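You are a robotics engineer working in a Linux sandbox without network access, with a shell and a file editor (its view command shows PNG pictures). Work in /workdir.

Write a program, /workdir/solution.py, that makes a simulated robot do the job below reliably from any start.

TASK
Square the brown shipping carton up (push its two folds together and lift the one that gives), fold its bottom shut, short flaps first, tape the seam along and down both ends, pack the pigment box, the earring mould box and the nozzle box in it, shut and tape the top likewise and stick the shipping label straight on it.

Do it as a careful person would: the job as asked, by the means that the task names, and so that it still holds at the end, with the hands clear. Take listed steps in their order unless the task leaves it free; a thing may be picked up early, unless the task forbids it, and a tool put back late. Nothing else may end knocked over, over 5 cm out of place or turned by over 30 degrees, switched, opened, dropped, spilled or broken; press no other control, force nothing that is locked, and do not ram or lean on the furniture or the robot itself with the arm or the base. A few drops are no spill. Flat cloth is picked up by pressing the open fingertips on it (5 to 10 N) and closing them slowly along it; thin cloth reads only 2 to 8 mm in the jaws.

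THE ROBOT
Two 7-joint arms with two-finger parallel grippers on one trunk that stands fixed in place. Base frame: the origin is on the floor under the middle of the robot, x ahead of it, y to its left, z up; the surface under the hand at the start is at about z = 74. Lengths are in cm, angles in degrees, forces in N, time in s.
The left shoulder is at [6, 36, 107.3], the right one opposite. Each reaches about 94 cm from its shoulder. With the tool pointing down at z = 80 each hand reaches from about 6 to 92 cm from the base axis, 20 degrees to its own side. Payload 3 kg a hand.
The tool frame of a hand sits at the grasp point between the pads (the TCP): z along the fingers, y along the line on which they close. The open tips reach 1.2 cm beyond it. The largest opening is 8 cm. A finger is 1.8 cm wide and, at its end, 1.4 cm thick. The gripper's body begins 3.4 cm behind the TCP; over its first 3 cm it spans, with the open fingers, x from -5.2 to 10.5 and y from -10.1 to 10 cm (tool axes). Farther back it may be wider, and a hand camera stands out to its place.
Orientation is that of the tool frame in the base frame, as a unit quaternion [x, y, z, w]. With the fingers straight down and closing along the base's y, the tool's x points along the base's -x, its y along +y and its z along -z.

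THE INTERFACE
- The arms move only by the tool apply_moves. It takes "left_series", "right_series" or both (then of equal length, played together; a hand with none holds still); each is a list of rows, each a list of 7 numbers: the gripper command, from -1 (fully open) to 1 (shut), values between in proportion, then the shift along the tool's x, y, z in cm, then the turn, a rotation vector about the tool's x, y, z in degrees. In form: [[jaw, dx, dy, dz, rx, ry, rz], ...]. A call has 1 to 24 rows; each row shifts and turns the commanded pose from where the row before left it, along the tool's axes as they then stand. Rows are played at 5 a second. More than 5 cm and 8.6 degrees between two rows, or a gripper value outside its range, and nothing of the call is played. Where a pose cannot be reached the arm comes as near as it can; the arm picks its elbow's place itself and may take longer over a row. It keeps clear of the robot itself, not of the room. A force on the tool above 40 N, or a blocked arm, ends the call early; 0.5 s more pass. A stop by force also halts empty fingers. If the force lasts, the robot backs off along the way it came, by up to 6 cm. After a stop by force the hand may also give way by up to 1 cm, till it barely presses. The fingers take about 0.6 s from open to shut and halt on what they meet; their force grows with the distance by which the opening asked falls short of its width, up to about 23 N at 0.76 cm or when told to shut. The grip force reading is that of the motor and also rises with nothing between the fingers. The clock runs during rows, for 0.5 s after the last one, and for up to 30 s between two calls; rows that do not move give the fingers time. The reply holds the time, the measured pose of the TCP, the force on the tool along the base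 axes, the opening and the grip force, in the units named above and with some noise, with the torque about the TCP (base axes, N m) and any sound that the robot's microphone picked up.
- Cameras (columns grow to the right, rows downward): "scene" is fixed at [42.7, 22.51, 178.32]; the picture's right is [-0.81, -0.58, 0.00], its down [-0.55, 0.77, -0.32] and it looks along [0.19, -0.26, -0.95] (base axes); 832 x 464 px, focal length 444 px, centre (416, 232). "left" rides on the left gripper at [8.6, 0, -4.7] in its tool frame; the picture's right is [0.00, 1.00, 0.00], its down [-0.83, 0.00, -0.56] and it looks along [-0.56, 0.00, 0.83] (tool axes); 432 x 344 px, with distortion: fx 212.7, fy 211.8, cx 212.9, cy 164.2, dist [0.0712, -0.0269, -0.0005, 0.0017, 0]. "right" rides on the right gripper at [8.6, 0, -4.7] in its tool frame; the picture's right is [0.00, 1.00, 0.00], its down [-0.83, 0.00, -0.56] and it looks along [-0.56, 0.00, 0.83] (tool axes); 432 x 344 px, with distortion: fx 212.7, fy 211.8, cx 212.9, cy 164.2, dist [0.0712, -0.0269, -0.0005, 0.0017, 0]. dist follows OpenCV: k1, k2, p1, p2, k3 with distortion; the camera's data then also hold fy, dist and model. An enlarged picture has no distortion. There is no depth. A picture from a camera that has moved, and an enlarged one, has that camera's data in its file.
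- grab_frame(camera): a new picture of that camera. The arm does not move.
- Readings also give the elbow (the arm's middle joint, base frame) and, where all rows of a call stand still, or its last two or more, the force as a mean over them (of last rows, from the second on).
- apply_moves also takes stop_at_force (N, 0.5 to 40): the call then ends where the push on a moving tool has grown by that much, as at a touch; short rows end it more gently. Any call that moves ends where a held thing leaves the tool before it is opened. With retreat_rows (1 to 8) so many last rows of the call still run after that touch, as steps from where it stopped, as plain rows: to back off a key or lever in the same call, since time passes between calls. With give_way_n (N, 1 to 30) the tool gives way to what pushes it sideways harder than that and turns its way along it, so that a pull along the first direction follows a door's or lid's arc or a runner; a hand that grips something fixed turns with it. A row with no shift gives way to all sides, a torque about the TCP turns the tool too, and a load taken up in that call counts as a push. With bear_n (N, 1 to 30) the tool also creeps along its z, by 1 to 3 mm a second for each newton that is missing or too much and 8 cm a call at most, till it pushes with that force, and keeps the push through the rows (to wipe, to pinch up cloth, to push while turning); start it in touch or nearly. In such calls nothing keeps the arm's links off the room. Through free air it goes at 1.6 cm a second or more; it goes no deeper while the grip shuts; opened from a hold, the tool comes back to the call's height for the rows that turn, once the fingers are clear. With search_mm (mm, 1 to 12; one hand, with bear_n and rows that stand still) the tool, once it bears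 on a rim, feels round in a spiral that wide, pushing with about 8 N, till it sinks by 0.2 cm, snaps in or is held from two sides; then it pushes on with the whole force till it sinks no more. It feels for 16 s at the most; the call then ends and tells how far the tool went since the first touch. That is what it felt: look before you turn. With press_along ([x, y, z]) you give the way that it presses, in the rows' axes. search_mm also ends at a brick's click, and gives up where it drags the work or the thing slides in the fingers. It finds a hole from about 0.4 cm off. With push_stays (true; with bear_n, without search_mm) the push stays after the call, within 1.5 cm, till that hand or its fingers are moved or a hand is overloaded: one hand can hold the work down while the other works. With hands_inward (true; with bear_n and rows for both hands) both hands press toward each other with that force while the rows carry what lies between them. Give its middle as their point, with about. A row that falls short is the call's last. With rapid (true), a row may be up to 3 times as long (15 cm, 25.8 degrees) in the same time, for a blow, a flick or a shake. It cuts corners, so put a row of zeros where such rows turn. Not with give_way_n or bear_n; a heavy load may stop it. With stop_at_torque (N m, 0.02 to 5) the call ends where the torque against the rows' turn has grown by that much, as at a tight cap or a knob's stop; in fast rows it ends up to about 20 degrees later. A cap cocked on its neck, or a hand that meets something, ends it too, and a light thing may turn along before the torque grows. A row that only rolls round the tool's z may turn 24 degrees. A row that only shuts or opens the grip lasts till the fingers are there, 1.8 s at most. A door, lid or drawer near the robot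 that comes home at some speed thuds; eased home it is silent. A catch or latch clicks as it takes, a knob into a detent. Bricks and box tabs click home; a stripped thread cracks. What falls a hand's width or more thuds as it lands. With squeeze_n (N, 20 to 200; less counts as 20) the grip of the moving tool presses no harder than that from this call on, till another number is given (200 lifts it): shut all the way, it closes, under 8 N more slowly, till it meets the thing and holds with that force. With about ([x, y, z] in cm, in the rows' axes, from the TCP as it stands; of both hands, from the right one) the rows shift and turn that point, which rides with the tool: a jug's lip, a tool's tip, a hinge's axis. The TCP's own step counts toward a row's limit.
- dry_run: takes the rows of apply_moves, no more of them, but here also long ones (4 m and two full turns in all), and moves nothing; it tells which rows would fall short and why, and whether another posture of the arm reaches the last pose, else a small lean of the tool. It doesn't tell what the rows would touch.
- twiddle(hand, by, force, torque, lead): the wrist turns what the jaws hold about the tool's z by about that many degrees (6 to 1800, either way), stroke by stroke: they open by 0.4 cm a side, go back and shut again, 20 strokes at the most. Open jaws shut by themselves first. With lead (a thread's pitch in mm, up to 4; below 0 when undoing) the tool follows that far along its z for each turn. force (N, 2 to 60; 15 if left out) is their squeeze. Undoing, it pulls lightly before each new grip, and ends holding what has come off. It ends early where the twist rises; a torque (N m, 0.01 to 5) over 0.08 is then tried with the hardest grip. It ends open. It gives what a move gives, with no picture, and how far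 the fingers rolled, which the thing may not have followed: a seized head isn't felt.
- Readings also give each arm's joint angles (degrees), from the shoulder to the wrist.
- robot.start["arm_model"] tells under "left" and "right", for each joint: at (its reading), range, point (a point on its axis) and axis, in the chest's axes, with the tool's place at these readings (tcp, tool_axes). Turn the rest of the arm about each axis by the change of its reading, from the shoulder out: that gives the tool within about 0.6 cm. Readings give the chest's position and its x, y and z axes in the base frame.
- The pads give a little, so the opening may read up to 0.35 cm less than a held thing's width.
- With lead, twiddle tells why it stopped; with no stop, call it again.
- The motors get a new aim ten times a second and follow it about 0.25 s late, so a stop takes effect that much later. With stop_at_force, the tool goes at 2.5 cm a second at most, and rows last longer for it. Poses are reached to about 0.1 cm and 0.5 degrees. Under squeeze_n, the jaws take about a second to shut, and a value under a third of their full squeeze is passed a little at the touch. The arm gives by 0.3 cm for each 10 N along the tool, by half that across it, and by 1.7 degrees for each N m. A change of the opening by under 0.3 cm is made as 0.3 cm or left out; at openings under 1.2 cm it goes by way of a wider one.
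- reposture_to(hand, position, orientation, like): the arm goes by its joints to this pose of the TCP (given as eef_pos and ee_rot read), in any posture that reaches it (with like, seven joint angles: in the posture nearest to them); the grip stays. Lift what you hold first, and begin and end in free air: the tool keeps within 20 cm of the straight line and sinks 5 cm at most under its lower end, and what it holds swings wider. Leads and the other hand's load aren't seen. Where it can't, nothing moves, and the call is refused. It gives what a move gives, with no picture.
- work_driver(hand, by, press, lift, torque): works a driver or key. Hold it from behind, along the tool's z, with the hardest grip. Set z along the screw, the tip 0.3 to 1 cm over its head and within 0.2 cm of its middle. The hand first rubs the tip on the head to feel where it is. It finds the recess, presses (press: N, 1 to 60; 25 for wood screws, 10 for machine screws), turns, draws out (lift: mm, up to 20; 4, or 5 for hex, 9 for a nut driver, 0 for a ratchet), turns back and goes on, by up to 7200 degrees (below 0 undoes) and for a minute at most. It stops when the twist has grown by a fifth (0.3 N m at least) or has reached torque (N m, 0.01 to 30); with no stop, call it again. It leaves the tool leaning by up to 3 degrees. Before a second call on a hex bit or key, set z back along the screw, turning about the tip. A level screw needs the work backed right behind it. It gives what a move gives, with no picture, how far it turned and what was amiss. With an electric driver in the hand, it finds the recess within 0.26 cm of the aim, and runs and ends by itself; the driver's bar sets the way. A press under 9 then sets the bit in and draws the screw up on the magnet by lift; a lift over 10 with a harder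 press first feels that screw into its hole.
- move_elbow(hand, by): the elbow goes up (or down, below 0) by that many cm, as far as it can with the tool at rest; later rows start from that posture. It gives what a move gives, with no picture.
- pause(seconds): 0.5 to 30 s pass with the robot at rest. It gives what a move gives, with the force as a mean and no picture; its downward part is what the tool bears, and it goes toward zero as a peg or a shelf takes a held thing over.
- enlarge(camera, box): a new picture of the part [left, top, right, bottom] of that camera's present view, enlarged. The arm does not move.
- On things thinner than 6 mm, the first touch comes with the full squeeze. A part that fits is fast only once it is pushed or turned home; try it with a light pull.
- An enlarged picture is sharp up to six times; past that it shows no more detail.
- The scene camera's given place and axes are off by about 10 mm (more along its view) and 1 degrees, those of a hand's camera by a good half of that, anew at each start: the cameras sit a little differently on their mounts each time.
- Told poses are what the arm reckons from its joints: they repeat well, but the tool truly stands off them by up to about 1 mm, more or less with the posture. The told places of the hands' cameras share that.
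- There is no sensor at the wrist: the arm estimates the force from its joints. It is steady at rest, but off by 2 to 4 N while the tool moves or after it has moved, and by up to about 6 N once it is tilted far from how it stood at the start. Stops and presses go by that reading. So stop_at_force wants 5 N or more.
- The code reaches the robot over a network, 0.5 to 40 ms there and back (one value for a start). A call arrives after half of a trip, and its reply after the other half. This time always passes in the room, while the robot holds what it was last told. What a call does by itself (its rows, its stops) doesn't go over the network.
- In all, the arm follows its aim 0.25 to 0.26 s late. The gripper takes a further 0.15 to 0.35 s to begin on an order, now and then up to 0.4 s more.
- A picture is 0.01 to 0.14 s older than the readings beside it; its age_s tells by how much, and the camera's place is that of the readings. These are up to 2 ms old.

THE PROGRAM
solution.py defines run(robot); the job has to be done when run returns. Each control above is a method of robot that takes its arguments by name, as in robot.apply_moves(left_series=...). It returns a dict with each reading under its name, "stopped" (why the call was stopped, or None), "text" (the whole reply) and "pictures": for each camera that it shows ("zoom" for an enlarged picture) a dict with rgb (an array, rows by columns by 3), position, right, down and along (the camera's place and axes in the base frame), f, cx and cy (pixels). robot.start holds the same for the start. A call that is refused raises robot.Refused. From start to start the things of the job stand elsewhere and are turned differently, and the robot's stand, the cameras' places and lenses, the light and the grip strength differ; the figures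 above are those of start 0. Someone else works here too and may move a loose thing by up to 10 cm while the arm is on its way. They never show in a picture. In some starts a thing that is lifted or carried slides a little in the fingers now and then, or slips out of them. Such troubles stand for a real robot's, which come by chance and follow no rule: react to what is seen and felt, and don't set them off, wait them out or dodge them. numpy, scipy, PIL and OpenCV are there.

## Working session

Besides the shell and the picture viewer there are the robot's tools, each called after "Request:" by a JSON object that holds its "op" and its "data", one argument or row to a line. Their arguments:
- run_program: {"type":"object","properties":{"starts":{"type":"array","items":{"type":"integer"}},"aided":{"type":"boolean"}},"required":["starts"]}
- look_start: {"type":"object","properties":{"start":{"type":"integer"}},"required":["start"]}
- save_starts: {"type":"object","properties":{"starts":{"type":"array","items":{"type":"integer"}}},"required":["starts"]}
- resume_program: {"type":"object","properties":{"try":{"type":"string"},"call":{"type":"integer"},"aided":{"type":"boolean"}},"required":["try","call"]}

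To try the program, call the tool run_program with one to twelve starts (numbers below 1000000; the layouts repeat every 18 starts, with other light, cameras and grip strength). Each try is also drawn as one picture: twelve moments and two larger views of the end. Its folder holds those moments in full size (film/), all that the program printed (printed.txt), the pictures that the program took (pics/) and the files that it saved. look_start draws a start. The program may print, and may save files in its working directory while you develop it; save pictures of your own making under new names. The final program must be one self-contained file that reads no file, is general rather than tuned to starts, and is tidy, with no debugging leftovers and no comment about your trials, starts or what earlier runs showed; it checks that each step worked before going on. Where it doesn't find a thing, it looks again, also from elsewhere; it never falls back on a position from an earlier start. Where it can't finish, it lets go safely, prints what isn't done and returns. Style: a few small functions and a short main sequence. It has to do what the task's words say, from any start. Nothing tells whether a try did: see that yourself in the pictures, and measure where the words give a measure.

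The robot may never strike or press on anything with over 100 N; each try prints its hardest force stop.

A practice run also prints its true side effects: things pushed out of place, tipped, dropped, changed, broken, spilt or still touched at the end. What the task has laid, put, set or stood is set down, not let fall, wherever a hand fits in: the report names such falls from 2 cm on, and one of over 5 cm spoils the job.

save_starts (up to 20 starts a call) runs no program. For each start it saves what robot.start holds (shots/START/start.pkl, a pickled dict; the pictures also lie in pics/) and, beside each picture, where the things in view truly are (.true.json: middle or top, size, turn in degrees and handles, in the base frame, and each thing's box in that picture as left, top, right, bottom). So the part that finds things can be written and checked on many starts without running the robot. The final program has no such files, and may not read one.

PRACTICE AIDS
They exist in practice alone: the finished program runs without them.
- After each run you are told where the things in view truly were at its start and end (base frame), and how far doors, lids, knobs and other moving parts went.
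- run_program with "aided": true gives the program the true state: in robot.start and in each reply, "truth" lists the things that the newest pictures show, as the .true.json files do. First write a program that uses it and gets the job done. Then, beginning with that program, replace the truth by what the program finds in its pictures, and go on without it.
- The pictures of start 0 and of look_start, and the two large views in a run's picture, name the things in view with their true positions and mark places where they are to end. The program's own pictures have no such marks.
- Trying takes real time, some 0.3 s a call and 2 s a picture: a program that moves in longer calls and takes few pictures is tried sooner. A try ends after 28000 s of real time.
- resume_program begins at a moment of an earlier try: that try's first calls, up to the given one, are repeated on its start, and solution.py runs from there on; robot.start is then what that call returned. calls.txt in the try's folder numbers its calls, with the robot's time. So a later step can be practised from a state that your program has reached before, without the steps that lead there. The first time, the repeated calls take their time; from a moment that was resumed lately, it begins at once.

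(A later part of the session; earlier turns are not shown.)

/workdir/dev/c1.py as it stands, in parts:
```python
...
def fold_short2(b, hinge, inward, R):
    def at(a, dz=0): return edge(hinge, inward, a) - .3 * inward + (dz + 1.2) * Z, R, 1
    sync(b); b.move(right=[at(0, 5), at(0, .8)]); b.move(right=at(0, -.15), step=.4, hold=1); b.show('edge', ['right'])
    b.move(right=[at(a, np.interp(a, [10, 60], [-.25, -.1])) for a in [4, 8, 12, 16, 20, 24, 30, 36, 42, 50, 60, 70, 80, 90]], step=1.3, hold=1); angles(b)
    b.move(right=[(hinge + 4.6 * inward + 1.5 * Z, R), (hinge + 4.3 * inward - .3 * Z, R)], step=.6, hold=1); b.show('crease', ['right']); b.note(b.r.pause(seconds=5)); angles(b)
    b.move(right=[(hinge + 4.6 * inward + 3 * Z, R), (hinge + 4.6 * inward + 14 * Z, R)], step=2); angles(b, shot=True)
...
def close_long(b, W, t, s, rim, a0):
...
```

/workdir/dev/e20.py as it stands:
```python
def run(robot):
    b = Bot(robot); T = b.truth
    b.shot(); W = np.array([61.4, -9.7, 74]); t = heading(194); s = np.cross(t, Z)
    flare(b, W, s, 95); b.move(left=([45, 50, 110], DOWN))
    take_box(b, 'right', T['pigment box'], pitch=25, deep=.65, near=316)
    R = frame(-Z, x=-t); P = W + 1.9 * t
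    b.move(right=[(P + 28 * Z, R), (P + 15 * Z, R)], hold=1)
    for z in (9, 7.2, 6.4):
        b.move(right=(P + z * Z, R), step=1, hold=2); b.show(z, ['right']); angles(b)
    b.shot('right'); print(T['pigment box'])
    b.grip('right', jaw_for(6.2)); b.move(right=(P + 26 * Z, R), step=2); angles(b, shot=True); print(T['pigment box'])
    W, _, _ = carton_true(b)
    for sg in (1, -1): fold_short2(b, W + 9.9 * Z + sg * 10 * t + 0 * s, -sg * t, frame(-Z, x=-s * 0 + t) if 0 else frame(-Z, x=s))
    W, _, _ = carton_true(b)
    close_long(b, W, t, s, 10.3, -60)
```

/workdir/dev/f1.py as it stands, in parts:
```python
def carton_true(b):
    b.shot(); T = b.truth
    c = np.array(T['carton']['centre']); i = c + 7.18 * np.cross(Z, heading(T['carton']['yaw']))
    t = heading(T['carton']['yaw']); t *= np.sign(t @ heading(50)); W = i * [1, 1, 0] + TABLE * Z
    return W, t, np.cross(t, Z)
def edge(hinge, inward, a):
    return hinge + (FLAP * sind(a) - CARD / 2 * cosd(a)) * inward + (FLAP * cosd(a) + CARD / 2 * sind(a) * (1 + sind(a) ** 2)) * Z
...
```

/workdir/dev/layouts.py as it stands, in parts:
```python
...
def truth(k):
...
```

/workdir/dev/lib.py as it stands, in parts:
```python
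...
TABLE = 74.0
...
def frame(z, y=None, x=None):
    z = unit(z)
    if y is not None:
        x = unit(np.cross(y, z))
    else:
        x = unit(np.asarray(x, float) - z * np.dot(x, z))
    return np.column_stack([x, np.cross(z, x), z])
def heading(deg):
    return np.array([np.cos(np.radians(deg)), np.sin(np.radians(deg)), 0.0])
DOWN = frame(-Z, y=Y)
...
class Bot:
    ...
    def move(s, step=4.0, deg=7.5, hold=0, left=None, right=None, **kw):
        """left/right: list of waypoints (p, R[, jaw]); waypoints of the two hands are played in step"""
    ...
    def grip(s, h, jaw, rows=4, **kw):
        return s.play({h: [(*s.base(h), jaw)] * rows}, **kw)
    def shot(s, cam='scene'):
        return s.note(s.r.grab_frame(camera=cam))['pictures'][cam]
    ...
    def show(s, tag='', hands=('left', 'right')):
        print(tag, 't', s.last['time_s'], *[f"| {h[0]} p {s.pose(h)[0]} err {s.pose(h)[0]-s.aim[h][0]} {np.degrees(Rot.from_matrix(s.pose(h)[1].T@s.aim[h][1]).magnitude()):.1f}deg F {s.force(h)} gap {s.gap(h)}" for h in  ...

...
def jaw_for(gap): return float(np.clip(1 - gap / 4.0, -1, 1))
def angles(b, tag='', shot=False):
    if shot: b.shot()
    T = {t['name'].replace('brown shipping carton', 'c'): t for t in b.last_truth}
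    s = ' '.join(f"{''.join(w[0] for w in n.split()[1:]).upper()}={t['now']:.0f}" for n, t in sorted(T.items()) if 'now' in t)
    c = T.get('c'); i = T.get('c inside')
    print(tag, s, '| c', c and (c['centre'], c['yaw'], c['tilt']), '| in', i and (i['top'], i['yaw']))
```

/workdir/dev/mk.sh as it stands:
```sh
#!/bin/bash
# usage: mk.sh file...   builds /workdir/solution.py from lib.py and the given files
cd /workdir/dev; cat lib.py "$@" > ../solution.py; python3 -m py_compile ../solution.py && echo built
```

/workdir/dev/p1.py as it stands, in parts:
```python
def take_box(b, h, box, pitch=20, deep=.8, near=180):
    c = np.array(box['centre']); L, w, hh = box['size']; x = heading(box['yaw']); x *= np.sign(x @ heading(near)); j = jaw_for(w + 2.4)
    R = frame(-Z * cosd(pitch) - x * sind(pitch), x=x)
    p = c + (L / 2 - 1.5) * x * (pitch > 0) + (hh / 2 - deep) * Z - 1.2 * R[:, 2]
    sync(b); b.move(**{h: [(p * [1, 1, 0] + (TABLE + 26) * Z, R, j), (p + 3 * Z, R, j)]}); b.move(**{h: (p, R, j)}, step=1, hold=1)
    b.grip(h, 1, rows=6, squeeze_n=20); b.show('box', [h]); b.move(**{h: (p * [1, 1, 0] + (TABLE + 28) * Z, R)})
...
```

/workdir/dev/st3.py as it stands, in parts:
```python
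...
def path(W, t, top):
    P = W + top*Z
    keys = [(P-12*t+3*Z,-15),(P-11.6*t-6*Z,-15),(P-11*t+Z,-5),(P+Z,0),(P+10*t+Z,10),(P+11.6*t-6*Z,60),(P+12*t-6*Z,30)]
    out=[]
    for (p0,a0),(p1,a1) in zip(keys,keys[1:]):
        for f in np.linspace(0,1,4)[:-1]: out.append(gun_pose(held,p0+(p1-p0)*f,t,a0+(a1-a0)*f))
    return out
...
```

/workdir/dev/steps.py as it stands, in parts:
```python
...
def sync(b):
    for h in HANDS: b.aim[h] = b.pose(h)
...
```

```bash
cd /workdir/dev; ./mk.sh steps.py f1.py g1.py p1.py c1.py e20.py; cat e14.py e16.py e17.py; cat lays.py; cat vt.py
```

```text
built
def run(robot):
    b = Bot(robot); T = b.truth
    W, t, s = carton_true(b); top = W + 17.55 * Z; t, s = -t, -s     # s: toward the left hand
    b.move(left=([45, 50, 110], DOWN))
    take_gun(b, np.array([64.1, 21.7, 76.9]), heading(12)); held = gun_true(b)
    def G(dt, dz, psi): return gun_pose(held, top + dt * t + dz * Z, t, psi)
    b.move(right=[G(-5, 14, 15), G(-14, 6, 10)], deg=5, hold=2); b.show('up', ['right']); print(b.joints('right')); held = gun_true(b)
    b.move(right=G(-13.5, -5, 10), step=2, hold=2); b.show('before', ['right']); print(b.joints('right'))
    R = frame(-Z, x=t); sync(b)
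    def left(dt, ds, h, jaw=-.3): return top + dt * t + ds * s + h * Z - 1.2 * R[:, 2], R, jaw
    b.move(left=[left(7, 10, 14), left(7, 0, 12), left(7, 0, 6)]); b.shot('left'); b.move(left=left(7, 0, -1), step=.7, hold=2); b.show('pressed'); angles(b, shot=True)
    def log(tag):
        p, Q = b.pose('right'); w = p + Q @ held[0] - top; F = b.force('right')
        print(tag, 'roller t,s,z', np.array([w @ t, w @ s, w[2]]), 'F', np.array([F @ t, F @ s, F[2]]), 'FL', b.force('left'))
    for d in (-12, -11.6, -11.3, -11.0, -10.7):
        b.move(right=G(d, -5, 10), step=.5, hold=3); log(d)
    angles(b, shot=True); tape_truth(b)
    for z in (-4, -2, 0):
        b.move(right=G(d, z, 10), step=.5, hold=3); log(z)
    angles(b, shot=True); tape_truth(b); look_at(b, 'scene', top - 10 * t, 60)
    b.move(right=[G(-10.2 - .6 * cosd(a), .8 * sind(a) - .2, 10) for a in (30, 60, 90)], step=.5, hold=3); log('rim')
    for d in (-8, -5):
        b.move(right=G(d, .6, 10), step=.5, hold=3); log(d)
    angles(b, shot=True); tape_truth(b); look_at(b, 'scene', top - 10 * t, 60); b.shot('left')
def run(robot):
    b = Bot(robot); T = b.truth
    W, t, s = carton_true(b); top = W + 17.55 * Z; t, s = -t, -s     # s: toward the left hand
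    held = (np.array([-17.42, -3.35, 5.64]), gun_frame(18)); b.jaw['left'] = -.3; b.jaw['right'] = 1
    def G(dt, dz, psi): return gun_pose(held, top + dt * t + dz * Z, t, psi)
    def log(tag):
        p, Q = b.pose('right'); w = p + Q @ held[0] - top; F = b.force('right')
        print(tag, 'roller t,s,z', np.array([w @ t, w @ s, w[2]]), 'F', np.array([F @ t, F @ s, F[2]]), 'FL', b.force('left'))
    R = frame(-cosd(38) * Z - sind(38) * s, x=s)
    def left(ds, h): return top + ds * s + h * Z - R @ [.9, 0, 1.2], R, -.3
    p, Q = b.aim['left']
    b.move(left=[(p + 2 * Z, Q)], step=1, hold=4); angles(b, 'left off', shot=True); log('off')
    b.move(left=[(p + 6 * Z + 8 * s + 3 * t, Q), left(14, 6), left(5.8, 3)]); b.move(left=left(5.8, -.7), step=.7, hold=2); b.show('side', ['left']); angles(b)
    for d, psi in ((-3, 10), (3, 15), (9.5, 25)):
        b.move(right=G(d, .6, psi), step=1, hold=3); log(d)
    angles(b, shot=True); look_at(b, 'scene', top, 70)
    b.move(right=[G(10.2 + 1.0 * sind(a), .8 * cosd(a) - .2, 25 + a * .33) for a in (0, 30, 60, 90)], step=.5, deg=3, hold=3); log('rim')
    for z in (-2, -5):
        b.move(right=G(11.0, z, 55), step=.7, hold=3); log(z)
    angles(b, shot=True); look_at(b, 'scene', top + 5 * t, 70)
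    for psi in (48, 42, 36, 30, 24):
        b.move(right=G(11.0 + max(0, 41 - psi) * .04, z, psi), deg=2, hold=3); log(psi)
    b.move(right=G(13.5, z - 1, 24), step=.5, hold=3); log('out')
    b.move(right=G(16, 3, 24), step=1.5, hold=3); log('up')
    b.move(left=[left(6, 3), left(20, 15)]); angles(b, shot=True); look_at(b, 'scene', top + 5 * t, 70); tape_truth(b); gun_true(b)
def run(robot):
    b = Bot(robot); T = b.truth
    W, t, s = carton_true(b); top = W + 17.55 * Z; t, s = -t, -s     # s: toward the left hand
    held = (np.array([-17.42, -3.35, 5.64]), gun_frame(18)); b.jaw['left'] = -.3; b.jaw['right'] = 1
    b.move(left=([45, 50, 110], DOWN))
    a = heading(4); A = np.column_stack([a, np.cross(Z, a), Z]); R = A @ held[1].T; g = np.array([63.8, 21.2, 76.9]); p = g + A @ ROLLER - R @ held[0]
    b.move(right=[gun_pose(held, top + 8 * t + 14 * Z, t, 15), (p + 30 * Z, R), (p + 2 * Z, R)], deg=6); gun_true(b)
    b.move(right=(p, R), step=.5, hold=2); b.show('down', ['right']); b.grip('right', 0); b.move(right=[(p + 30 * Z, R), ([45, -50, 110], DOWN)])
    for sg in (-1, 1):
        P = top + sg * 10.3 * t - 3 * Z
        b.move(left=(top + 18 * Z + sg * 12 * t, frame(-Z, x=sg * t)))
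        b.move(left=(*view_pose(P, -sg * t * cosd(48) - Z * sind(48), 24, -sg * s * -1 * -1 if 0 else np.cross(-Z, sg * t)), -1), hold=2); b.show('view', ['left']); look_at(b, 'left', P, 110)
        b.move(left=(top + 18 * Z + sg * 12 * t, frame(-Z, x=sg * t)))
    b.move(left=([45, 50, 110], DOWN)); angles(b, shot=True); print(T['red tape gun'])
LAYS = [([59.3, -1.7, 74.0], -77, [63.8, 21.2, 76.9], 4, 12.0), ([35.8, -17.2, 74.0], -73, [44.1, 11.6, 76.9], -4, 9.9), ([53.4, -7.5, 74.0], -101, [60.6, 17.7, 76.9], -5, 8.9), ([64.0, -23.5, 74.0], -89, [68.9, 10.8, 76.9], -7, 0.8), ([58.5, -15.3, 74.0], -77, [68.0, 17.7, 76.9], -4, 5.0), ([61.3, -16.0, 74.0], -76, [73.7, 10.9, 76.9], -7, 11.9), ([67.1, -24.5, 74.0], -100, [79.6, 5.0, 76.9], 4, 3.8), ([57.5, -6.6, 74.0], -101, [60.4, 18.7, 76.9], 1, 9.6), ([55.5, -12.9, 74.0], -75, [61.5, 11.3, 76.9], 4, 12.0), ([57.6, -15.4, 74.0], -102, [63.4, 14.9, 76.9], 0, 4.2), ([52.1, -30.2, 74.0], -55, [56.9, 11.0, 76.9], -2, 4.0), ([57.2, -11.0, 74.0], -97, [61.5, 15.8, 76.9], 8, 7.9), ([52.0, -11.1, 74.0], -86, [60.5, 14.8, 76.9], -8, 9.8), ([54.6, -20.7, 74.0], -66, [63.6, 12.7, 76.9], -2, 8.1), ([63.2, -21.3, 74.0], -108, [69.0, 6.6, 76.9], 11, 6.7), ([53.9, -3.2, 74.0], -112, [65.0, 18.4, 76.9], -4, 10.8), ([59.6, -19.7, 74.0], -96, [65.5, 7.1, 76.9], 3, 7.7), ([44.0, 2.7, 74.0], -83, [59.4, 26.0, 76.9], -5, 12.0)]

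def dry(b, **ways):
    args = {}
    for h, w in ways.items():
        p, R = b.aim[h]; rows = []
        for q, Q in w:
            rows.append([-1.0, *map(float, R.T @ (q - p)), *map(float, Rot.from_matrix(R.T @ Q).as_rotvec(degrees=True))]); p, R = q, Q
        args[h + '_series'] = rows
    return b.r.dry_run(**args)
def clamp(h, mid, n, half, al, d):
    sg = 1 if h == 'left' else -1; f = np.cross(Z, n); D = np.cos(np.radians(d)) * f - np.sin(np.radians(d)) * Z
    z = np.cos(np.radians(al)) * sg * n + np.sin(np.radians(al)) * D
    R = frame(z, x=-sg * n); return mid - sg * half * n - R @ [-.9, 0, 1.2], R
import json, cv2, numpy as np
from lib import *
def load(path):
    d = json.load(open(path[:-4] + '.json')); d = {k: (np.array(v) if isinstance(v, list) else v) for k, v in d.items()}
    d['rgb'] = cv2.imread(path)[:, :, ::-1].copy(); return d
def ortho(pic, origin, ex, ey, xr, yr, ppc=30):
    xs = np.arange(xr[0], xr[1], 1 / ppc); ys = np.arange(yr[1], yr[0], -1 / ppc)
    P = origin + xs[None, :, None] * ex + ys[:, None, None] * ey
    m = project(pic, P).astype(np.float32)
    return cv2.remap(pic['rgb'], m[..., 0], m[..., 1], cv2.INTER_CUBIC)
def grid(im, xr, yr, ppc=30, step=2):
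    im = im.copy()
    for x in range(int(np.ceil(xr[0] / step) * step), int(xr[1]) + 1, step):
        X_ = int((x - xr[0]) * ppc); cv2.line(im, (X_, 0), (X_, im.shape[0]), (0, 255, 255), 1); cv2.putText(im, str(x), (X_ + 2, 12), 0, .4, (0, 0, 255), 1)
    for y in range(int(np.ceil(yr[0] / step) * step), int(yr[1]) + 1, step):
        Y_ = int((yr[1] - y) * ppc); cv2.line(im, (0, Y_), (im.shape[1], Y_), (0, 255, 255), 1); cv2.putText(im, str(y), (2, Y_ - 2), 0, .4, (0, 0, 255), 1)
    return im
def save(name, im): cv2.imwrite('/workdir/pics/' + name + '.png', np.ascontiguousarray(im[:, :, ::-1]))
def ray(pic, px):
    x, y = (px[0] - pic['cx']) / pic['f'], (px[1] - pic['cy']) / pic.get('fy', pic['f'])
    if 'dist' in pic:
        x, y = cv2.undistortPoints(np.array([[[x, y]]], float), np.eye(3), np.array(pic['dist'], float))[0, 0]
    return pic['along'] + x * pic['right'] + y * pic['down']
def hit(pic, px, z):
    d = ray(pic, px); return pic['position'] + d * (z - pic['position'][2]) / d[2]
def tri(obs):
    A = np.zeros((3, 3)); B = np.zeros(3)
    for pic, px in obs:
        d = unit(ray(pic, px)); M = np.eye(3) - np.outer(d, d); A += M; B += M @ pic['position']
    return np.linalg.solve(A, B)
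```

Request:
{"op": "resume_program", "data": {
  "try": "050_start0",
  "call": 223,
  "aided": true
}}

```text
start 0: the program ran to its end; ended at 508 s after 54 calls; force stops 3, the hardest at 80 N; side effects: earring mould box was let fall 3 cm into its place; picture: runs/051_start0/film.png
truly, at the start (base frame, cm): brown shipping carton middle [59.3, -1.7, 74.2], turned -77.0 degrees; pigment box middle [82.2, -18.5, 75.7], turned 136.0 degrees; brown shipping carton inside top [55.0, -2.7, 81.3], turned -77.0 degrees; earring mould box middle [79.6, -34.5, 75.5], turned -104.0 degrees; nozzle box middle [77.2, 0.9, 75.4], turned -175.0 degrees; shipping label middle [67.2, 40.7, 81.5], turned -118.0 degrees; brown shipping carton back bottom flap middle [54.0, -17.3, 75.1], turned to 0.0 degrees (shut 90.0, open 0.0); brown shipping carton back wall middle [62.4, -15.4, 75.1], turned to 178.0 degrees (shut 90.0, open 0.0); brown shipping carton back top flap middle [70.8, -13.5, 75.1], turned to 0.0 degrees (shut 90.0, open 0.0); red tape gun middle [63.8, 21.2, 76.9], turned 4.0 degrees; brown shipping carton front bottom flap middle [50.9, -3.6, 74.2], turned to 0.0 degrees (shut 90.0, open 0.0); brown shipping carton left bottom flap middle [50.6, -0.6, 74.8], turned to 0.0 degrees (shut 90.0, open 0.0); brown shipping carton left wall middle [58.7, 1.2, 74.8], turned to 2.0 degrees (shut 90.0, open 0.0); brown shipping carton left top flap middle [66.7, 3.0, 74.8], turned to 0.0 degrees (shut 90.0, open 0.0); brown shipping carton front top flap middle [67.8, 0.2, 74.2], turned to 0.0 degrees (shut 90.0, open 0.0); label feeder middle [70.3, 39.0, 77.7], turned -118.0 degrees
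truly, at the end (base frame, cm): brown shipping carton middle [58.3, -1.2, 79.2], turned -3.0 degrees; pigment box middle [82.2, -18.5, 75.7], turned 136.0 degrees; brown shipping carton inside top [57.9, -8.4, 74.8], turned -3.0 degrees; earring mould box middle [61.7, -7.9, 76.2], turned 178.0 degrees; nozzle box middle [77.2, 0.9, 75.4], turned -175.0 degrees; shipping label middle [67.2, 40.7, 81.5], turned -118.0 degrees; brown shipping carton back top flap middle [57.6, -18.4, 86.5], turned to -52.7 degrees (shut 90.0, open 0.0); brown shipping carton right top flap middle [68.3, -8.9, 87.5], turned to -0.9 degrees (shut 90.0, open 0.0); brown shipping carton left top flap middle [48.4, -7.9, 87.4], turned to 9.5 degrees (shut 90.0, open 0.0); brown shipping carton front top flap middle [58.5, 1.5, 86.6], turned to -49.6 degrees (shut 90.0, open 0.0); brown shipping carton back wall middle [57.7, -15.6, 79.2], turned to 90.7 degrees (shut 90.0, open 0.0); brown shipping carton right wall middle [68.2, -8.9, 79.2], turned to 89.3 degrees (shut 90.0, open 0.0); brown shipping carton left wall middle [47.8, -7.9, 79.2], turned to 89.3 degrees (shut 90.0, open 0.0); red tape gun middle [63.5, 21.0, 76.9], turned 4.0 degrees; brown shipping carton back bottom flap middle [57.9, -12.0, 74.2], turned to 90.1 degrees (shut 90.0, open 0.0); brown shipping carton right bottom flap middle [64.6, -8.8, 74.5], turned to 89.7 degrees (shut 90.0, open 0.0)
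truly, parts that move: brown shipping carton back bottom flap turns from 90 (shut) to 0 (open) degrees: 0 at the start, 0 to 90.2 on the way, 90.1 at the end; brown shipping carton back wall turns from 90 (shut) to 0 (open) degrees: 178 at the start, 90.7 to 178 on the way, 90.7 at the end; brown shipping carton back top flap turns from 90 (shut) to 0 (open) degrees: 0 at the start, -96.3 to 0.8 on the way, -52.7 at the end; brown shipping carton front bottom flap turns from 90 (shut) to 0 (open) degrees: 0 at the start, 0 to 90.3 on the way, 90.1 at the end; brown shipping carton left bottom flap turns from 90 (shut) to 0 (open) degrees: 0 at the start, 0 to 90 on the way, 89.8 at the end; brown shipping carton left wall turns from 90 (shut) to 0 (open) degrees: 2 at the start, 2 to 89.3 on the way, 89.3 at the end; brown shipping carton left top flap turns from 90 (shut) to 0 (open) degrees: 0 at the start, -0.8 to 9.5 on the way, 9.5 at the end; brown shipping carton front top flap turns from 90 (shut) to 0 (open) degrees: 0 at the start, -105.3 to 0.5 on the way, -49.6 at the end
74.8], 14.0)
crease t 467.4 | r p [63.72  4.34 83.64] err [-0.07 -0.01  0.04] 0.5deg F [-0.5  1.6  1.1] gap 0.0
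 BBF=90 BW=91 FBF=90 FTF=-54 LBF=90 LW=89 RBF=90 RTF=0 RW=89 | c ([60.1, -4.7, 79.2], 14.0, 90) | in ([61.9, -11.7, 74.8], 14.0)
 BBF=90 BTF=-53 BW=91 FBF=90 LBF=90 LTF=-1 LW=89 RBF=90 | c ([60.1, -4.7, 79.2], 14.0, 90) | in ([61.9, -11.7, 74.8], 14.0)
held t 484.3 | l p [57.71 17.   84.95] err [-0.06 -0.06  0.07] 0.2deg F [ 0.4  0.5 -0.7] gap 0.0 | r p [59.2  -1.04 85.  ] err [0.   0.04 0.23] 0.3deg F [-1.3  1.8  7.1] gap 7.99
 BBF=90 BW=91 FBF=90 FTF=-104 LBF=90 LW=89 RBF=90 RTF=0 RW=89 | c ([60.2, -4.9, 79.2], 14.0, 90) | in ([62.0, -11.8, 74.8], 14.0)
10 t 486.9 | l p [59.35 10.34 90.84] err [-0.09 -0.02  0.14] 0.3deg F [ 1.1  0.8 -1.5] gap 0.0 | r p [59.2  -1.05 84.96] err [0.   0.03 0.19] 0.3deg F [-1.1  1.9  6.3] gap 7.99
 BBF=90 BW=91 FBF=90 FTF=-105 LBF=90 LW=89 RBF=90 RTF=0 RW=89 | c ([60.2, -4.9, 79.2], 14.0, 90) | in ([62.0, -11.8, 74.8], 14.0)
45 t 488.4 | l p [60.16  6.96 89.47] err [-0.11 -0.07  0.11] 0.2deg F [ 0.4  0.4 -2.4] gap 0.0 | r p [59.2  -1.05 84.95] err [0.   0.03 0.18] 0.2deg F [-1.7  1.6  6.6] gap 7.99
 BBF=90 BW=91 FBF=90 FTF=-105 LBF=90 LW=89 RBF=90 RTF=0 RW=89 | c ([60.2, -4.9, 79.2], 15.0, 90) | in ([62.0, -11.8, 74.8], 15.0)
 BTF=-53 BW=91 FBF=90 FTF=-61 LBF=90 LW=89 RBF=90 RTF=0 RW=89 | c ([60.2, -4.9, 79.2], 14.0, 90) | in ([61.9, -11.8, 74.8], 14.0)
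90 t 493.8 | l p [60.21  6.58 85.68] err [-0.15 -0.07  0.12] 0.2deg F [ 0.4  1.3 -2.5] gap 0.0 | r p [ 58.89 -12.52  98.89] err [-0.07  0.    0.01] 0.3deg F [-0.7 -0.5  2.3] gap 0.0
 BTF=-53 BW=91 FBF=90 FTF=-61 LTF=-1 LW=89 RBF=90 RTF=0 RW=89 | c ([60.2, -4.9, 79.2], 14.0, 90) | in ([61.9, -11.8, 74.8], 14.0)
  >> stopped in row 4 (right hand): the force on the tool passed its limit at 80 N (the readings are from after the stop); the commanded pose is now the measured one
  >> stopped in row 4 (right hand): the force on the tool passed its limit at 48 N (the readings are from after the stop); the commanded pose is now the measured one
both t 497.6 | l p [60.25  6.55 85.68] err [-0.11 -0.1   0.12] 0.2deg F [ 0.  -1.1 -1. ] gap 0.0 | r p [ 59.27 -12.37  89.56] err [0. 0. 0.] 0.0deg F [0.9 1.9 4.4] gap 0.0
 BBF=90 BTF=-70 BW=91 FBF=90 FTF=-61 LBF=90 LTF=1 LW=89 RTF=0 RW=89 | c ([59.8, -5.6, 79.3], 16.0, 90) | in ([61.9, -12.4, 74.8], 16.0)
 BBF=90 BTF=-53 BW=91 FTF=-50 LTF=10 LW=89 RBF=90 RTF=-1 RW=89 | c ([58.3, -1.2, 79.2], -3.0, 90) | in ([57.9, -8.4, 74.8], -3.0)
```

```bash
cd /workdir; cat runs/051_start0/printed.txt | cut -c1-230 | head -60
```

```text
  >> taken
in t 399.6 | l p [60.2  -4.4  90.69] err [ 0.1   0.09 -0.17] 0.3deg F [ 0.4  1.  -0.1] gap 0.0 | r p [ 62.77 -14.89  90.86] err [ 0.07  0.02 -0.  ] 0.3deg F [ 0.3  0.9 -0.1] gap 0.07
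 BBF=90 BTF=-41 BW=91 FBF=90 FTF=-40 LTF=-0 LW=89 RBF=90 RTF=0 RW=89 | c ([59.7, -2.7, 79.2], 14.0, 90) | in None
30 t 401.4 | l p [59.33 -0.9  90.1 ] err [ 0.1   0.1  -0.06] 0.2deg F [ 1.3 -1.9 -2. ] gap 0.0 | r p [ 63.6  -18.41  90.13] err [ 0.03 -0.01 -0.03] 0.2deg F [ 0.6  2.1 -0.5] gap 0.07
 BBF=90 BTF=-41 BW=91 FBF=90 FTF=-40 LTF=-0 LW=89 RBF=90 RTF=0 RW=89 | c ([59.7, -2.7, 79.2], 14.0, 90) | in None
60 t 402.9 | l p [58.92  0.85 88.28] err [0.15 0.   0.02] 0.2deg F [ 0.3 -3.7  1.4] gap 0.0 | r p [ 64.02 -20.19  88.28] err [-0.01  0.06  0.02] 0.3deg F [0.2 3.5 4. ] gap 0.07
 BBF=90 BTF=-60 BW=91 FBF=90 FTF=-61 LTF=-0 LW=89 RBF=90 RTF=0 RW=89 | c ([59.7, -2.7, 79.2], 14.0, 90) | in None
95 t 404.6 | l p [58.71  1.56 85.27] err [0.1  0.05 0.06] 0.2deg F [-1.8 -2.9  4.3] gap 0.0 | r p [ 64.22 -20.85  85.35] err [0.03 0.06 0.14] 0.3deg F [0.1 3.6 5.4] gap 0.07
 BBF=90 BTF=-96 BW=91 FBF=90 FTF=-97 LTF=-0 LW=89 RBF=90 RTF=0 RW=89 | c ([59.7, -2.7, 79.2], 14.0, 90) | in None
 BBF=90 BTF=-53 BW=91 FBF=90 FTF=-54 LTF=-0 LW=89 RTF=0 RW=89 | c ([59.7, -2.7, 79.2], 14.0, 90) | in None
  >> right hand out of reach, approached as far as the arm can: row 5 (row 5: the arm is stretched; short by 1.8 cm and 3.0 degrees)
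box t 419.7 | r p [ 79.47 -20.44  97.05] err [-5.25  0.5  19.16] 8.4deg F [0.  1.1 1. ] gap 0.0
  >> right hand out of reach, approached as far as the arm can: row 2 (row 2: the arm is stretched; short by 2.4 cm and 0.0 degrees)
  >> stopped in row 7 (right hand): the force on the tool passed its limit at 46 N (the readings are from after the stop); the commanded pose is now the measured one
9 t 426.2 | r p [55.98 -7.33 82.62] err [0. 0. 0.] 0.0deg F [0.1 0.4 1.2] gap 0.0
 BBF=90 BTF=-53 BW=91 FBF=90 FTF=-78 LTF=-1 LW=89 RTF=0 RW=89 | c ([59.8, -3.8, 79.2], 14.0, 87) | in None
7.2 t 428.1 | r p [ 59.61 -10.11  81.48] err [0.05 0.05 0.28] 0.4deg F [-2.9  3.4  4.8] gap 0.0
 BBF=90 BTF=-53 BW=91 FBF=90 FTF=-83 LTF=-1 LW=89 RTF=0 RW=89 | c ([60.0, -4.2, 79.2], 15.0, 90) | in None
6.4 t 429.3 | r p [ 59.65 -10.13  81.22] err [0.09 0.03 0.82] 1.4deg F [-4.3  0.6 16.2] gap 0.0
 BBF=90 BTF=-56 BW=91 FBF=90 FTF=-91 LTF=-1 LW=89 RTF=0 RW=89 | c ([60.0, -4.2, 79.2], 15.0, 90) | in None
{'name': 'pigment box', 'centre': [82.2, -18.5, 75.7], 'size': [9.0, 4.5, 3.5], 'yaw': 136.0, 'tilt': 0, 'foot_top_z': [74.0, 77.5]}
 BBF=90 BTF=-53 BW=91 FBF=90 FTF=-54 LBF=90 LTF=-1 LW=89 RTF=0 RW=89 | c ([60.0, -4.0, 79.2], 14.0, 90) | in ([61.8, -10.9, 74.8], 14.0)
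{'name': 'pigment box', 'centre': [82.2, -18.5, 75.7], 'size': [9.0, 4.5, 3.5], 'yaw': 136.0, 'tilt': 0, 'foot_top_z': [74.0, 77.5]}
edge t 445.0 | r p [48.11  0.49 91.87] err [ 0.02  0.06 -0.08] 0.3deg F [-0.2  0.1 -0.2] gap 0.0
 BBF=90 BW=91 FBF=90 FTF=-54 LBF=90 LTF=-1 LW=89 RBF=90 RTF=0 RW=89 | c ([60.0, -4.0, 79.2], 14.0, 90) | in ([61.8, -10.9, 74.8], 14.0)
crease t 450.9 | r p [52.79  1.59 83.49] err [ 0.06  0.   -0.11] 0.2deg F [-2.   1.9  0.9] gap 0.0
 BBF=90 BW=91 FBF=90 FTF=-55 LBF=90 LTF=-1 LW=89 RBF=90 RTF=0 RW=89 | c ([60.1, -4.7, 79.2], 14.0, 90) | in ([61.9, -11.7, 74.8], 14.0)
 BBF=90 BTF=-53 BW=91 FBF=90 FTF=-54 LBF=90 LW=89 RBF=90 RTF=0 RW=89 | c ([60.1, -4.7, 79.2], 14.0, 90) | in ([61.9, -11.7, 74.8], 14.0)
edge t 461.6 | r p [68.43  5.54 91.91] err [-0.    0.04 -0.04] 0.3deg F [1.  1.1 0. ] gap 0.0
 BBF=90 BW=91 FBF=90 FTF=-54 LBF=90 LW=89 RBF=90 RTF=0 RW=89 | c ([60.1, -4.7, 79.2], 14.0, 90) | in ([61.9, -11.7, 74.8], 14.0)
crease t 467.4 | r p [63.72  4.34 83.64] err [-0.07 -0.01  0.04] 0.5deg F [-0.5  1.6  1.1] gap 0.0
 BBF=90 BW=91 FBF=90 FTF=-54 LBF=90 LW=89 RBF=90 RTF=0 RW=89 | c ([60.1, -4.7, 79.2], 14.0, 90) | in ([61.9, -11.7, 74.8], 14.0)
 BBF=90 BTF=-53 BW=91 FBF=90 LBF=90 LTF=-1 LW=89 RBF=90 | c ([60.1, -4.7, 79.2], 14.0, 90) | in ([61.9, -11.7, 74.8], 14.0)
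held t 484.3 | l p [57.71 17.   84.95] err [-0.06 -0.06  0.07] 0.2deg F [ 0.4  0.5 -0.7] gap 0.0 | r p [59.2  -1.04 85.  ] err [0.   0.04 0.23] 0.3deg F [-1.3  1.8  7.1] gap 7.99
 BBF=90 BW=91 FBF=90 FTF=-104 LBF=90 LW=89 RBF=90 RTF=0 RW=89 | c ([60.2, -4.9, 79.2], 14.0, 90) | in ([62.0, -11.8, 74.8], 14.0)
10 t 486.9 | l p [59.35 10.34 90.84] err [-0.09 -0.02  0.14] 0.3deg F [ 1.1  0.8 -1.5] gap 0.0 | r p [59.2  -1.05 84.96] err [0.   0.03 0.19] 0.3deg F [-1.1  1.9  6.3] gap 7.99
 BBF=90 BW=91 FBF=90 FTF=-105 LBF=90 LW=89 RBF=90 RTF=0 RW=89 | c ([60.2, -4.9, 79.2], 14.0, 90) | in ([62.0, -11.8, 74.8], 14.0)
45 t 488.4 | l p [60.16  6.96 89.47] err [-0.11 -0.07  0.11] 0.2deg F [ 0.4  0.4 -2.4] gap 0.0 | r p [59.2  -1.05 84.95] err [0.   0.03 0.18] 0.2deg F [-1.7  1.6  6.6] gap 7.99
 BBF=90 BW=91 FBF=90 FTF=-105 LBF=90 LW=89 RBF=90 RTF=0 RW=89 | c ([60.2, -4.9, 79.2], 15.0, 90) | in ([62.0, -11.8, 74.8], 15.0)
 BTF=-53 BW=91 FBF=90 FTF=-61 LBF=90 LW=89 RBF=90 RTF=0 RW=89 | c ([60.2, -4.9, 79.2], 14.0, 90) | in ([61.9, -11.8, 74.8], 14.0)
90 t 493.8 | l p [60.21  6.58 85.68] err [-0.15 -0.07  0.12] 0.2deg F [ 0.4  1.3 -2.5] gap 0.0 | r p [ 58.89 -12.52  98.89] err [-0.07  0.    0.01] 0.3deg F [-0.7 -0.5  2.3] gap 0.0
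 BTF=-53 BW=91 FBF=90 FTF=-61 LTF=-1 LW=89 RBF=90 RTF=0 RW=89 | c ([60.2, -4.9, 79.2], 14.0, 90) | in ([61.9, -11.8, 74.8], 14.0)
  >> stopped in row 4 (right hand): the force on the tool passed its limit at 80 N (the readings are from after the stop); the commanded pose is now the measured one
  >> stopped in row 4 (right hand): the force on the tool passed its limit at 48 N (the readings are from after the stop); the commanded pose is now the measured one
both t 497.6 | l p [60.25  6.55 85.68] err [-0.11 -0.1   0.12] 0.2deg F [ 0.  -1.1 -1. ] gap 0.0 | r p [ 59.27 -12.37  89.56] err [0. 0. 0.] 0.0deg F [0.9 1.9 4.4] gap 0.0
 BBF=90 BTF=-70 BW=91 FBF=90 FTF=-61 LBF=90 LTF=1 LW=89 RTF=0 RW=89 | c ([59.8, -5.6, 79.3], 16.0, 90) | in ([61.9, -12.4, 74.8], 16.0)
 BBF=90 BTF=-53 BW=91 FTF=-50 LTF=10 LW=89 RBF=90 RTF=-1 RW=89 | c ([58.3, -1.2, 79.2], -3.0, 90) | in ([57.9, -8.4, 74.8], -3.0)
```

View /workdir/runs/051_start0/film.png

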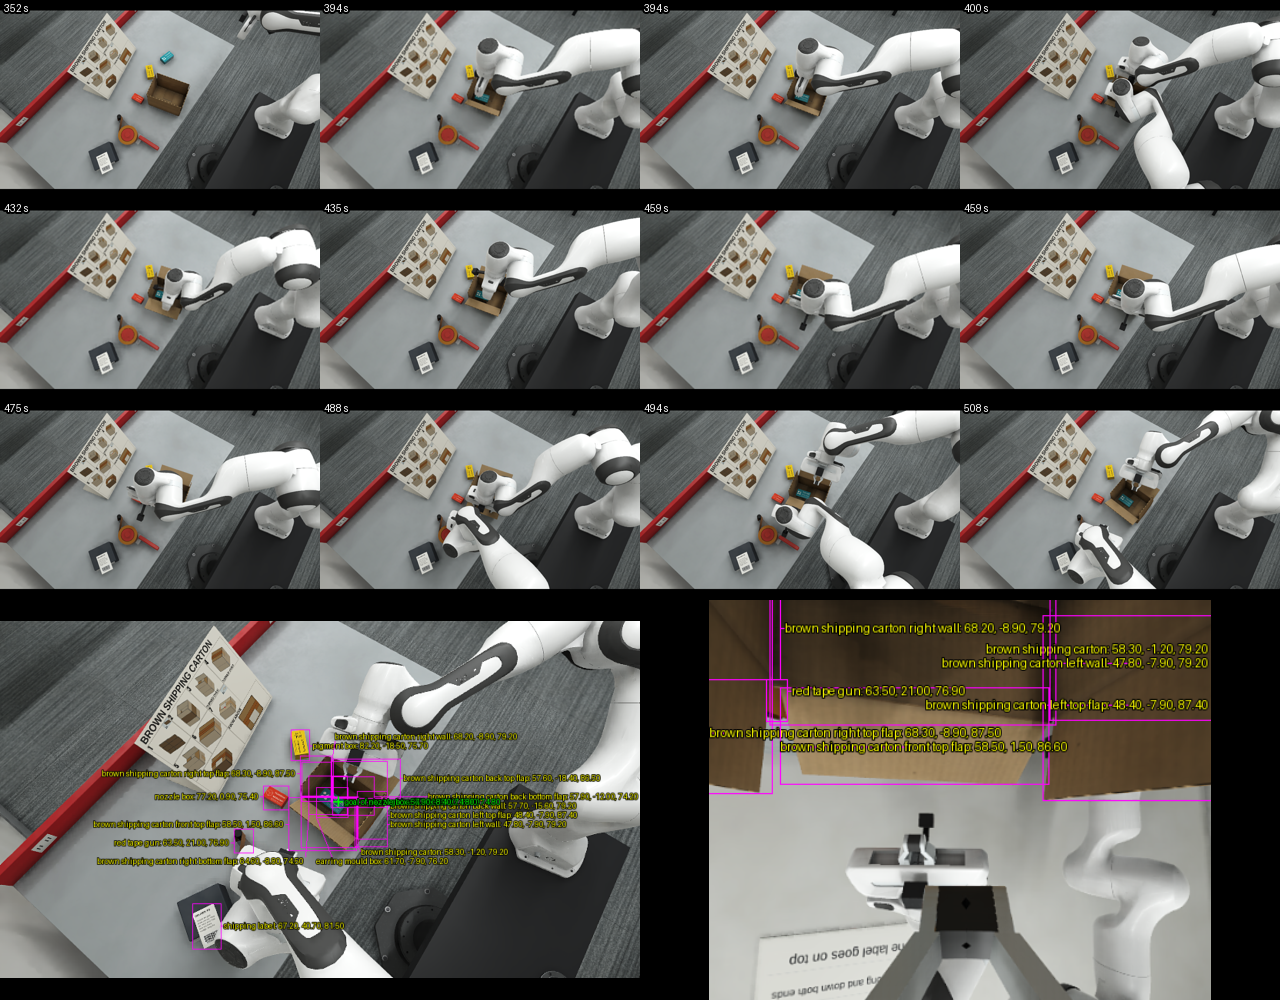

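```bash
cd /workdir; grep -n "" runs/051_start0/calls.txt | sed -n '224,240p' | cut -c1-120; cat dev/layouts.py; cd dev; cat > /tmp/q.py <<'E'
import sys; sys.path.insert(0,'/workdir/dev')
from lib import *
from layouts import truth
for k in range(18):
    T=truth(k)
    c=T['brown shipping carton'] if 'brown shipping carton' in T else T['carton']
    u=heading(c['yaw']); v=np.cross(Z,u); W=np.array(c['centre'])+7*u
    s=''
    for n in ('pigment box','earring mould box','nozzle box'):
        if n not in T: s+=' | --'; continue
        p=np.array(T[n]['centre']); 
        s+=' | u%5.1f v%5.1f yaw%4d R%3d L%3d'%((p-W)@u,(p-W)@v,T[n]['yaw']%180,np.hypot(p[0]-6,p[1]+36),np.hypot(p[0]-6,p[1]-36))
    print(k,W[:2],c['yaw'],s)
E
python3 /tmp/q.py
```

```text
224:224 394.3 s grab_frame
225:225 399.6 s apply_moves
226:226 399.6 s grab_frame
227:227 401.4 s apply_moves
228:228 402.9 s apply_moves
229:229 404.6 s apply_moves
230:230 407.1 s pause
231:231 409.6 s apply_moves
232:232 409.7 s grab_frame
233:233 413.0 s apply_moves
234:234 414.9 s apply_moves
235:235 416.2 s apply_moves
236:236 419.7 s apply_moves
237:237 420.8 s apply_moves
238:238 424.5 s apply_moves
239:239 426.2 s apply_moves
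240:240 428.1 s apply_moves
import json,numpy as np
def truth(k):
    T={}
    for cam in ('scene','left','right'):
        d=json.load(open(f'/workdir/shots/{k}/pics/000_{cam}.true.json'))
        for t in (d if isinstance(d,list) else d.get('things',d)): T[t['name'].replace('brown shipping ','')]=t
    if 'carton' not in T:
        i=T['carton inside']; y=np.radians(i['yaw']); T['carton']=dict(centre=[i['top'][0]-4.4*np.sin(y),i['top'][1]+4.4*np.cos(y),74.2],yaw=i['yaw'])
    return T
0 [60.87 -8.52] -77.0  | u 14.5 v 18.5 yaw 136 R 78 L 93 | u 29.5 v 12.4 yaw  76 R 73 L101 | u -5.5 v 18.0 yaw   5 R 80 L 79
1 [ 37.85 -23.91] -73.0  | u -1.2 v 24.2 yaw  90 R 58 L 75 | u 10.9 v 22.1 yaw  40 R 56 L 85 | u-10.5 v 23.0 yaw   5 R 58 L 66
2 [ 52.06 -14.37] -101.0  | u  5.1 v 23.1 yaw  79 R 68 L 90 | u 26.0 v 15.3 yaw 155 R 56 L 96 | u -9.6 v 19.1 yaw 115 R 72 L 80
3 [ 64.12 -30.5 ] -89.0  | u-26.3 v  6.3 yaw 118 R 71 L 75 | u-11.0 v 18.8 yaw  76 R 78 L 94 | u-26.3 v 17.7 yaw 135 R 81 L 85
4 [ 60.07 -22.12] -77.0  | u -4.5 v 24.6 yaw  79 R 80 L 90 | u 15.3 v 22.5 yaw 171 R 79 L104 | u-15.3 v 23.3 yaw  11 R 80 L 82
5 [ 62.99 -22.79] -76.0  | u  0.2 v 18.6 yaw  82 R 77 L 92 | u 13.5 v 16.7 yaw  96 R 76 L102 | u -8.1 v 25.7 yaw 157 R 84 L 91
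6 [ 65.88 -31.39] -100.0  | u-19.1 v 24.1 yaw 113 R 88 L101 | u 13.1 v 19.4 yaw 158 R 77 L113 | u -4.5 v 22.9 yaw  94 R 83 L106
7 [ 56.16 -13.47] -101.0  | u  5.8 v 21.1 yaw  72 R 70 L 91 | u-21.9 v 18.5 yaw  92 R 83 L 79 | u-22.9 v 10.7 yaw  94 R 77 L 71
8 [ 57.31 -19.66] -75.0  | u  0.2 v 21.6 yaw 167 R 75 L 87 | u 11.9 v 19.4 yaw  27 R 73 L 95 | u -9.4 v 23.1 yaw  70 R 77 L 81
9 [ 56.14 -22.25] -102.0  | u -8.7 v 19.5 yaw 151 R 73 L 89 | u-21.1 v 20.7 yaw   1 R 80 L 85 | u-25.1 v  7.1 yaw 156 R 72 L 71
10 [ 56.12 -35.93] -55.0  | u-20.4 v 17.5 yaw 148 R 59 L 69 | u -3.1 v 25.4 yaw  60 R 71 L 88 | u-17.3 v 31.4 yaw 155 R 73 L 76
11 [ 56.35 -17.95] -97.0  | u  1.7 v 20.7 yaw 111 R 72 L 91 | u 13.7 v 21.6 yaw  50 R 70 L 99 | u-17.5 v 20.7 yaw 149 R 80 L 82
12 [ 52.49 -18.08] -86.0  | u -4.6 v 25.5 yaw 134 R 75 L 86 | u  9.8 v 18.9 yaw  59 R 66 L 90 | u-16.9 v 24.9 yaw  14 R 79 L 78
13 [ 57.45 -27.09] -66.0  | u  1.6 v 23.2 yaw  98 R 75 L 91 | u 24.6 v 13.0 yaw  77 R 73 L108 | u-19.6 v 19.8 yaw 109 R 70 L 71
14 [ 61.04 -27.96] -108.0  | u -0.6 v 22.5 yaw  45 R 76 L103 | u 14.9 v 22.5 yaw 125 R 72 L111 | u-22.9 v 19.3 yaw 145 R 83 L 93
15 [51.28 -9.69] -112.0  | u-10.1 v 20.7 yaw  24 R 73 L 81 | u  6.1 v 22.3 yaw 115 R 64 L 87 | u-21.4 v 16.5 yaw 123 R 79 L 75
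16 [ 58.87 -26.66] -96.0  | u-17.1 v 21.5 yaw 161 R 79 L 89 | u 14.5 v 22.6 yaw   2 R 74 L108 | u  2.6 v 19.2 yaw  72 R 71 L 98
17 [44.85 -4.25] -83.0  | u  2.3 v 24.3 yaw  42 R 71 L 74 | u 18.0 v 20.8 yaw 143 R 63 L 83 | u-11.9 v 20.9 yaw 170 R 74 L 63
```

```bash
cd /workdir/dev; python3 - <<'E'
s=open('f1.py').read()
a=s.index('def carton_true'); b=s.index('def edge')
s=s[:a]+'''def carton_true(b, side=1):
    b.shot(); T = b.truth
    c = np.array(T['carton']['centre']); i = c + side * 7.18 * np.cross(Z, heading(T['carton']['yaw']))
    t = heading(T['carton']['yaw']); t *= np.sign(t @ heading(50)); W = i * [1, 1, 0] + TABLE * Z
    return W, t, np.cross(t, Z)
'''+s[b:]
open('f1.py','w').write(s)
E
cat > e20.py <<'E'
def run(robot):
    b = Bot(robot); T = b.truth
    W, t, s = carton_true(b, -1); t, s = -t, -s; print(W, t, s)
    b.move(left=([45, 50, 110], DOWN), right=([55, -35, 105], DOWN)); b.shot()
    for h, name, near, ds, zs, sg in (('right', 'pigment box', 316, -2.3, (9, 7.2, 6.6), -1), ('left', 'nozzle box', 5, -2.3, (9, 7.8), -1)):
        take_box(b, h, T[name], pitch=0, deep=.65, near=near); sync(b)
        R = frame(-Z, x=sg * t); P = W - sg * 2.8 * t + ds * s
        b.move(**{h: [(P + 28 * Z, R), (P + 15 * Z, R)]}, hold=1)
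        for z in zs:
            b.move(**{h: (P + z * Z, R)}, step=1, hold=2); b.show(z, [h]); angles(b)
        b.grip(h, jaw_for(5.5)); b.move(**{h: (P + 26 * Z, R)}, step=2); b.shot(h); print(T[name])
        b.move(**{h: ([45, 50 if h == 'left' else -45, 110], DOWN)})
        W, _, _ = carton_true(b, -1)
    for sg in (1, -1):
        fold_short2(b, W + 9.9 * Z + sg * 10 * t, -sg * t, frame(-Z, x=s)); b.move(right=([45, -45, 110], DOWN))
        W, _, _ = carton_true(b, -1)
    close_long(b, W, t, s, 10.3, -60)
E
./mk.sh steps.py f1.py g1.py p1.py c1.py e20.py
```

```text
built
```

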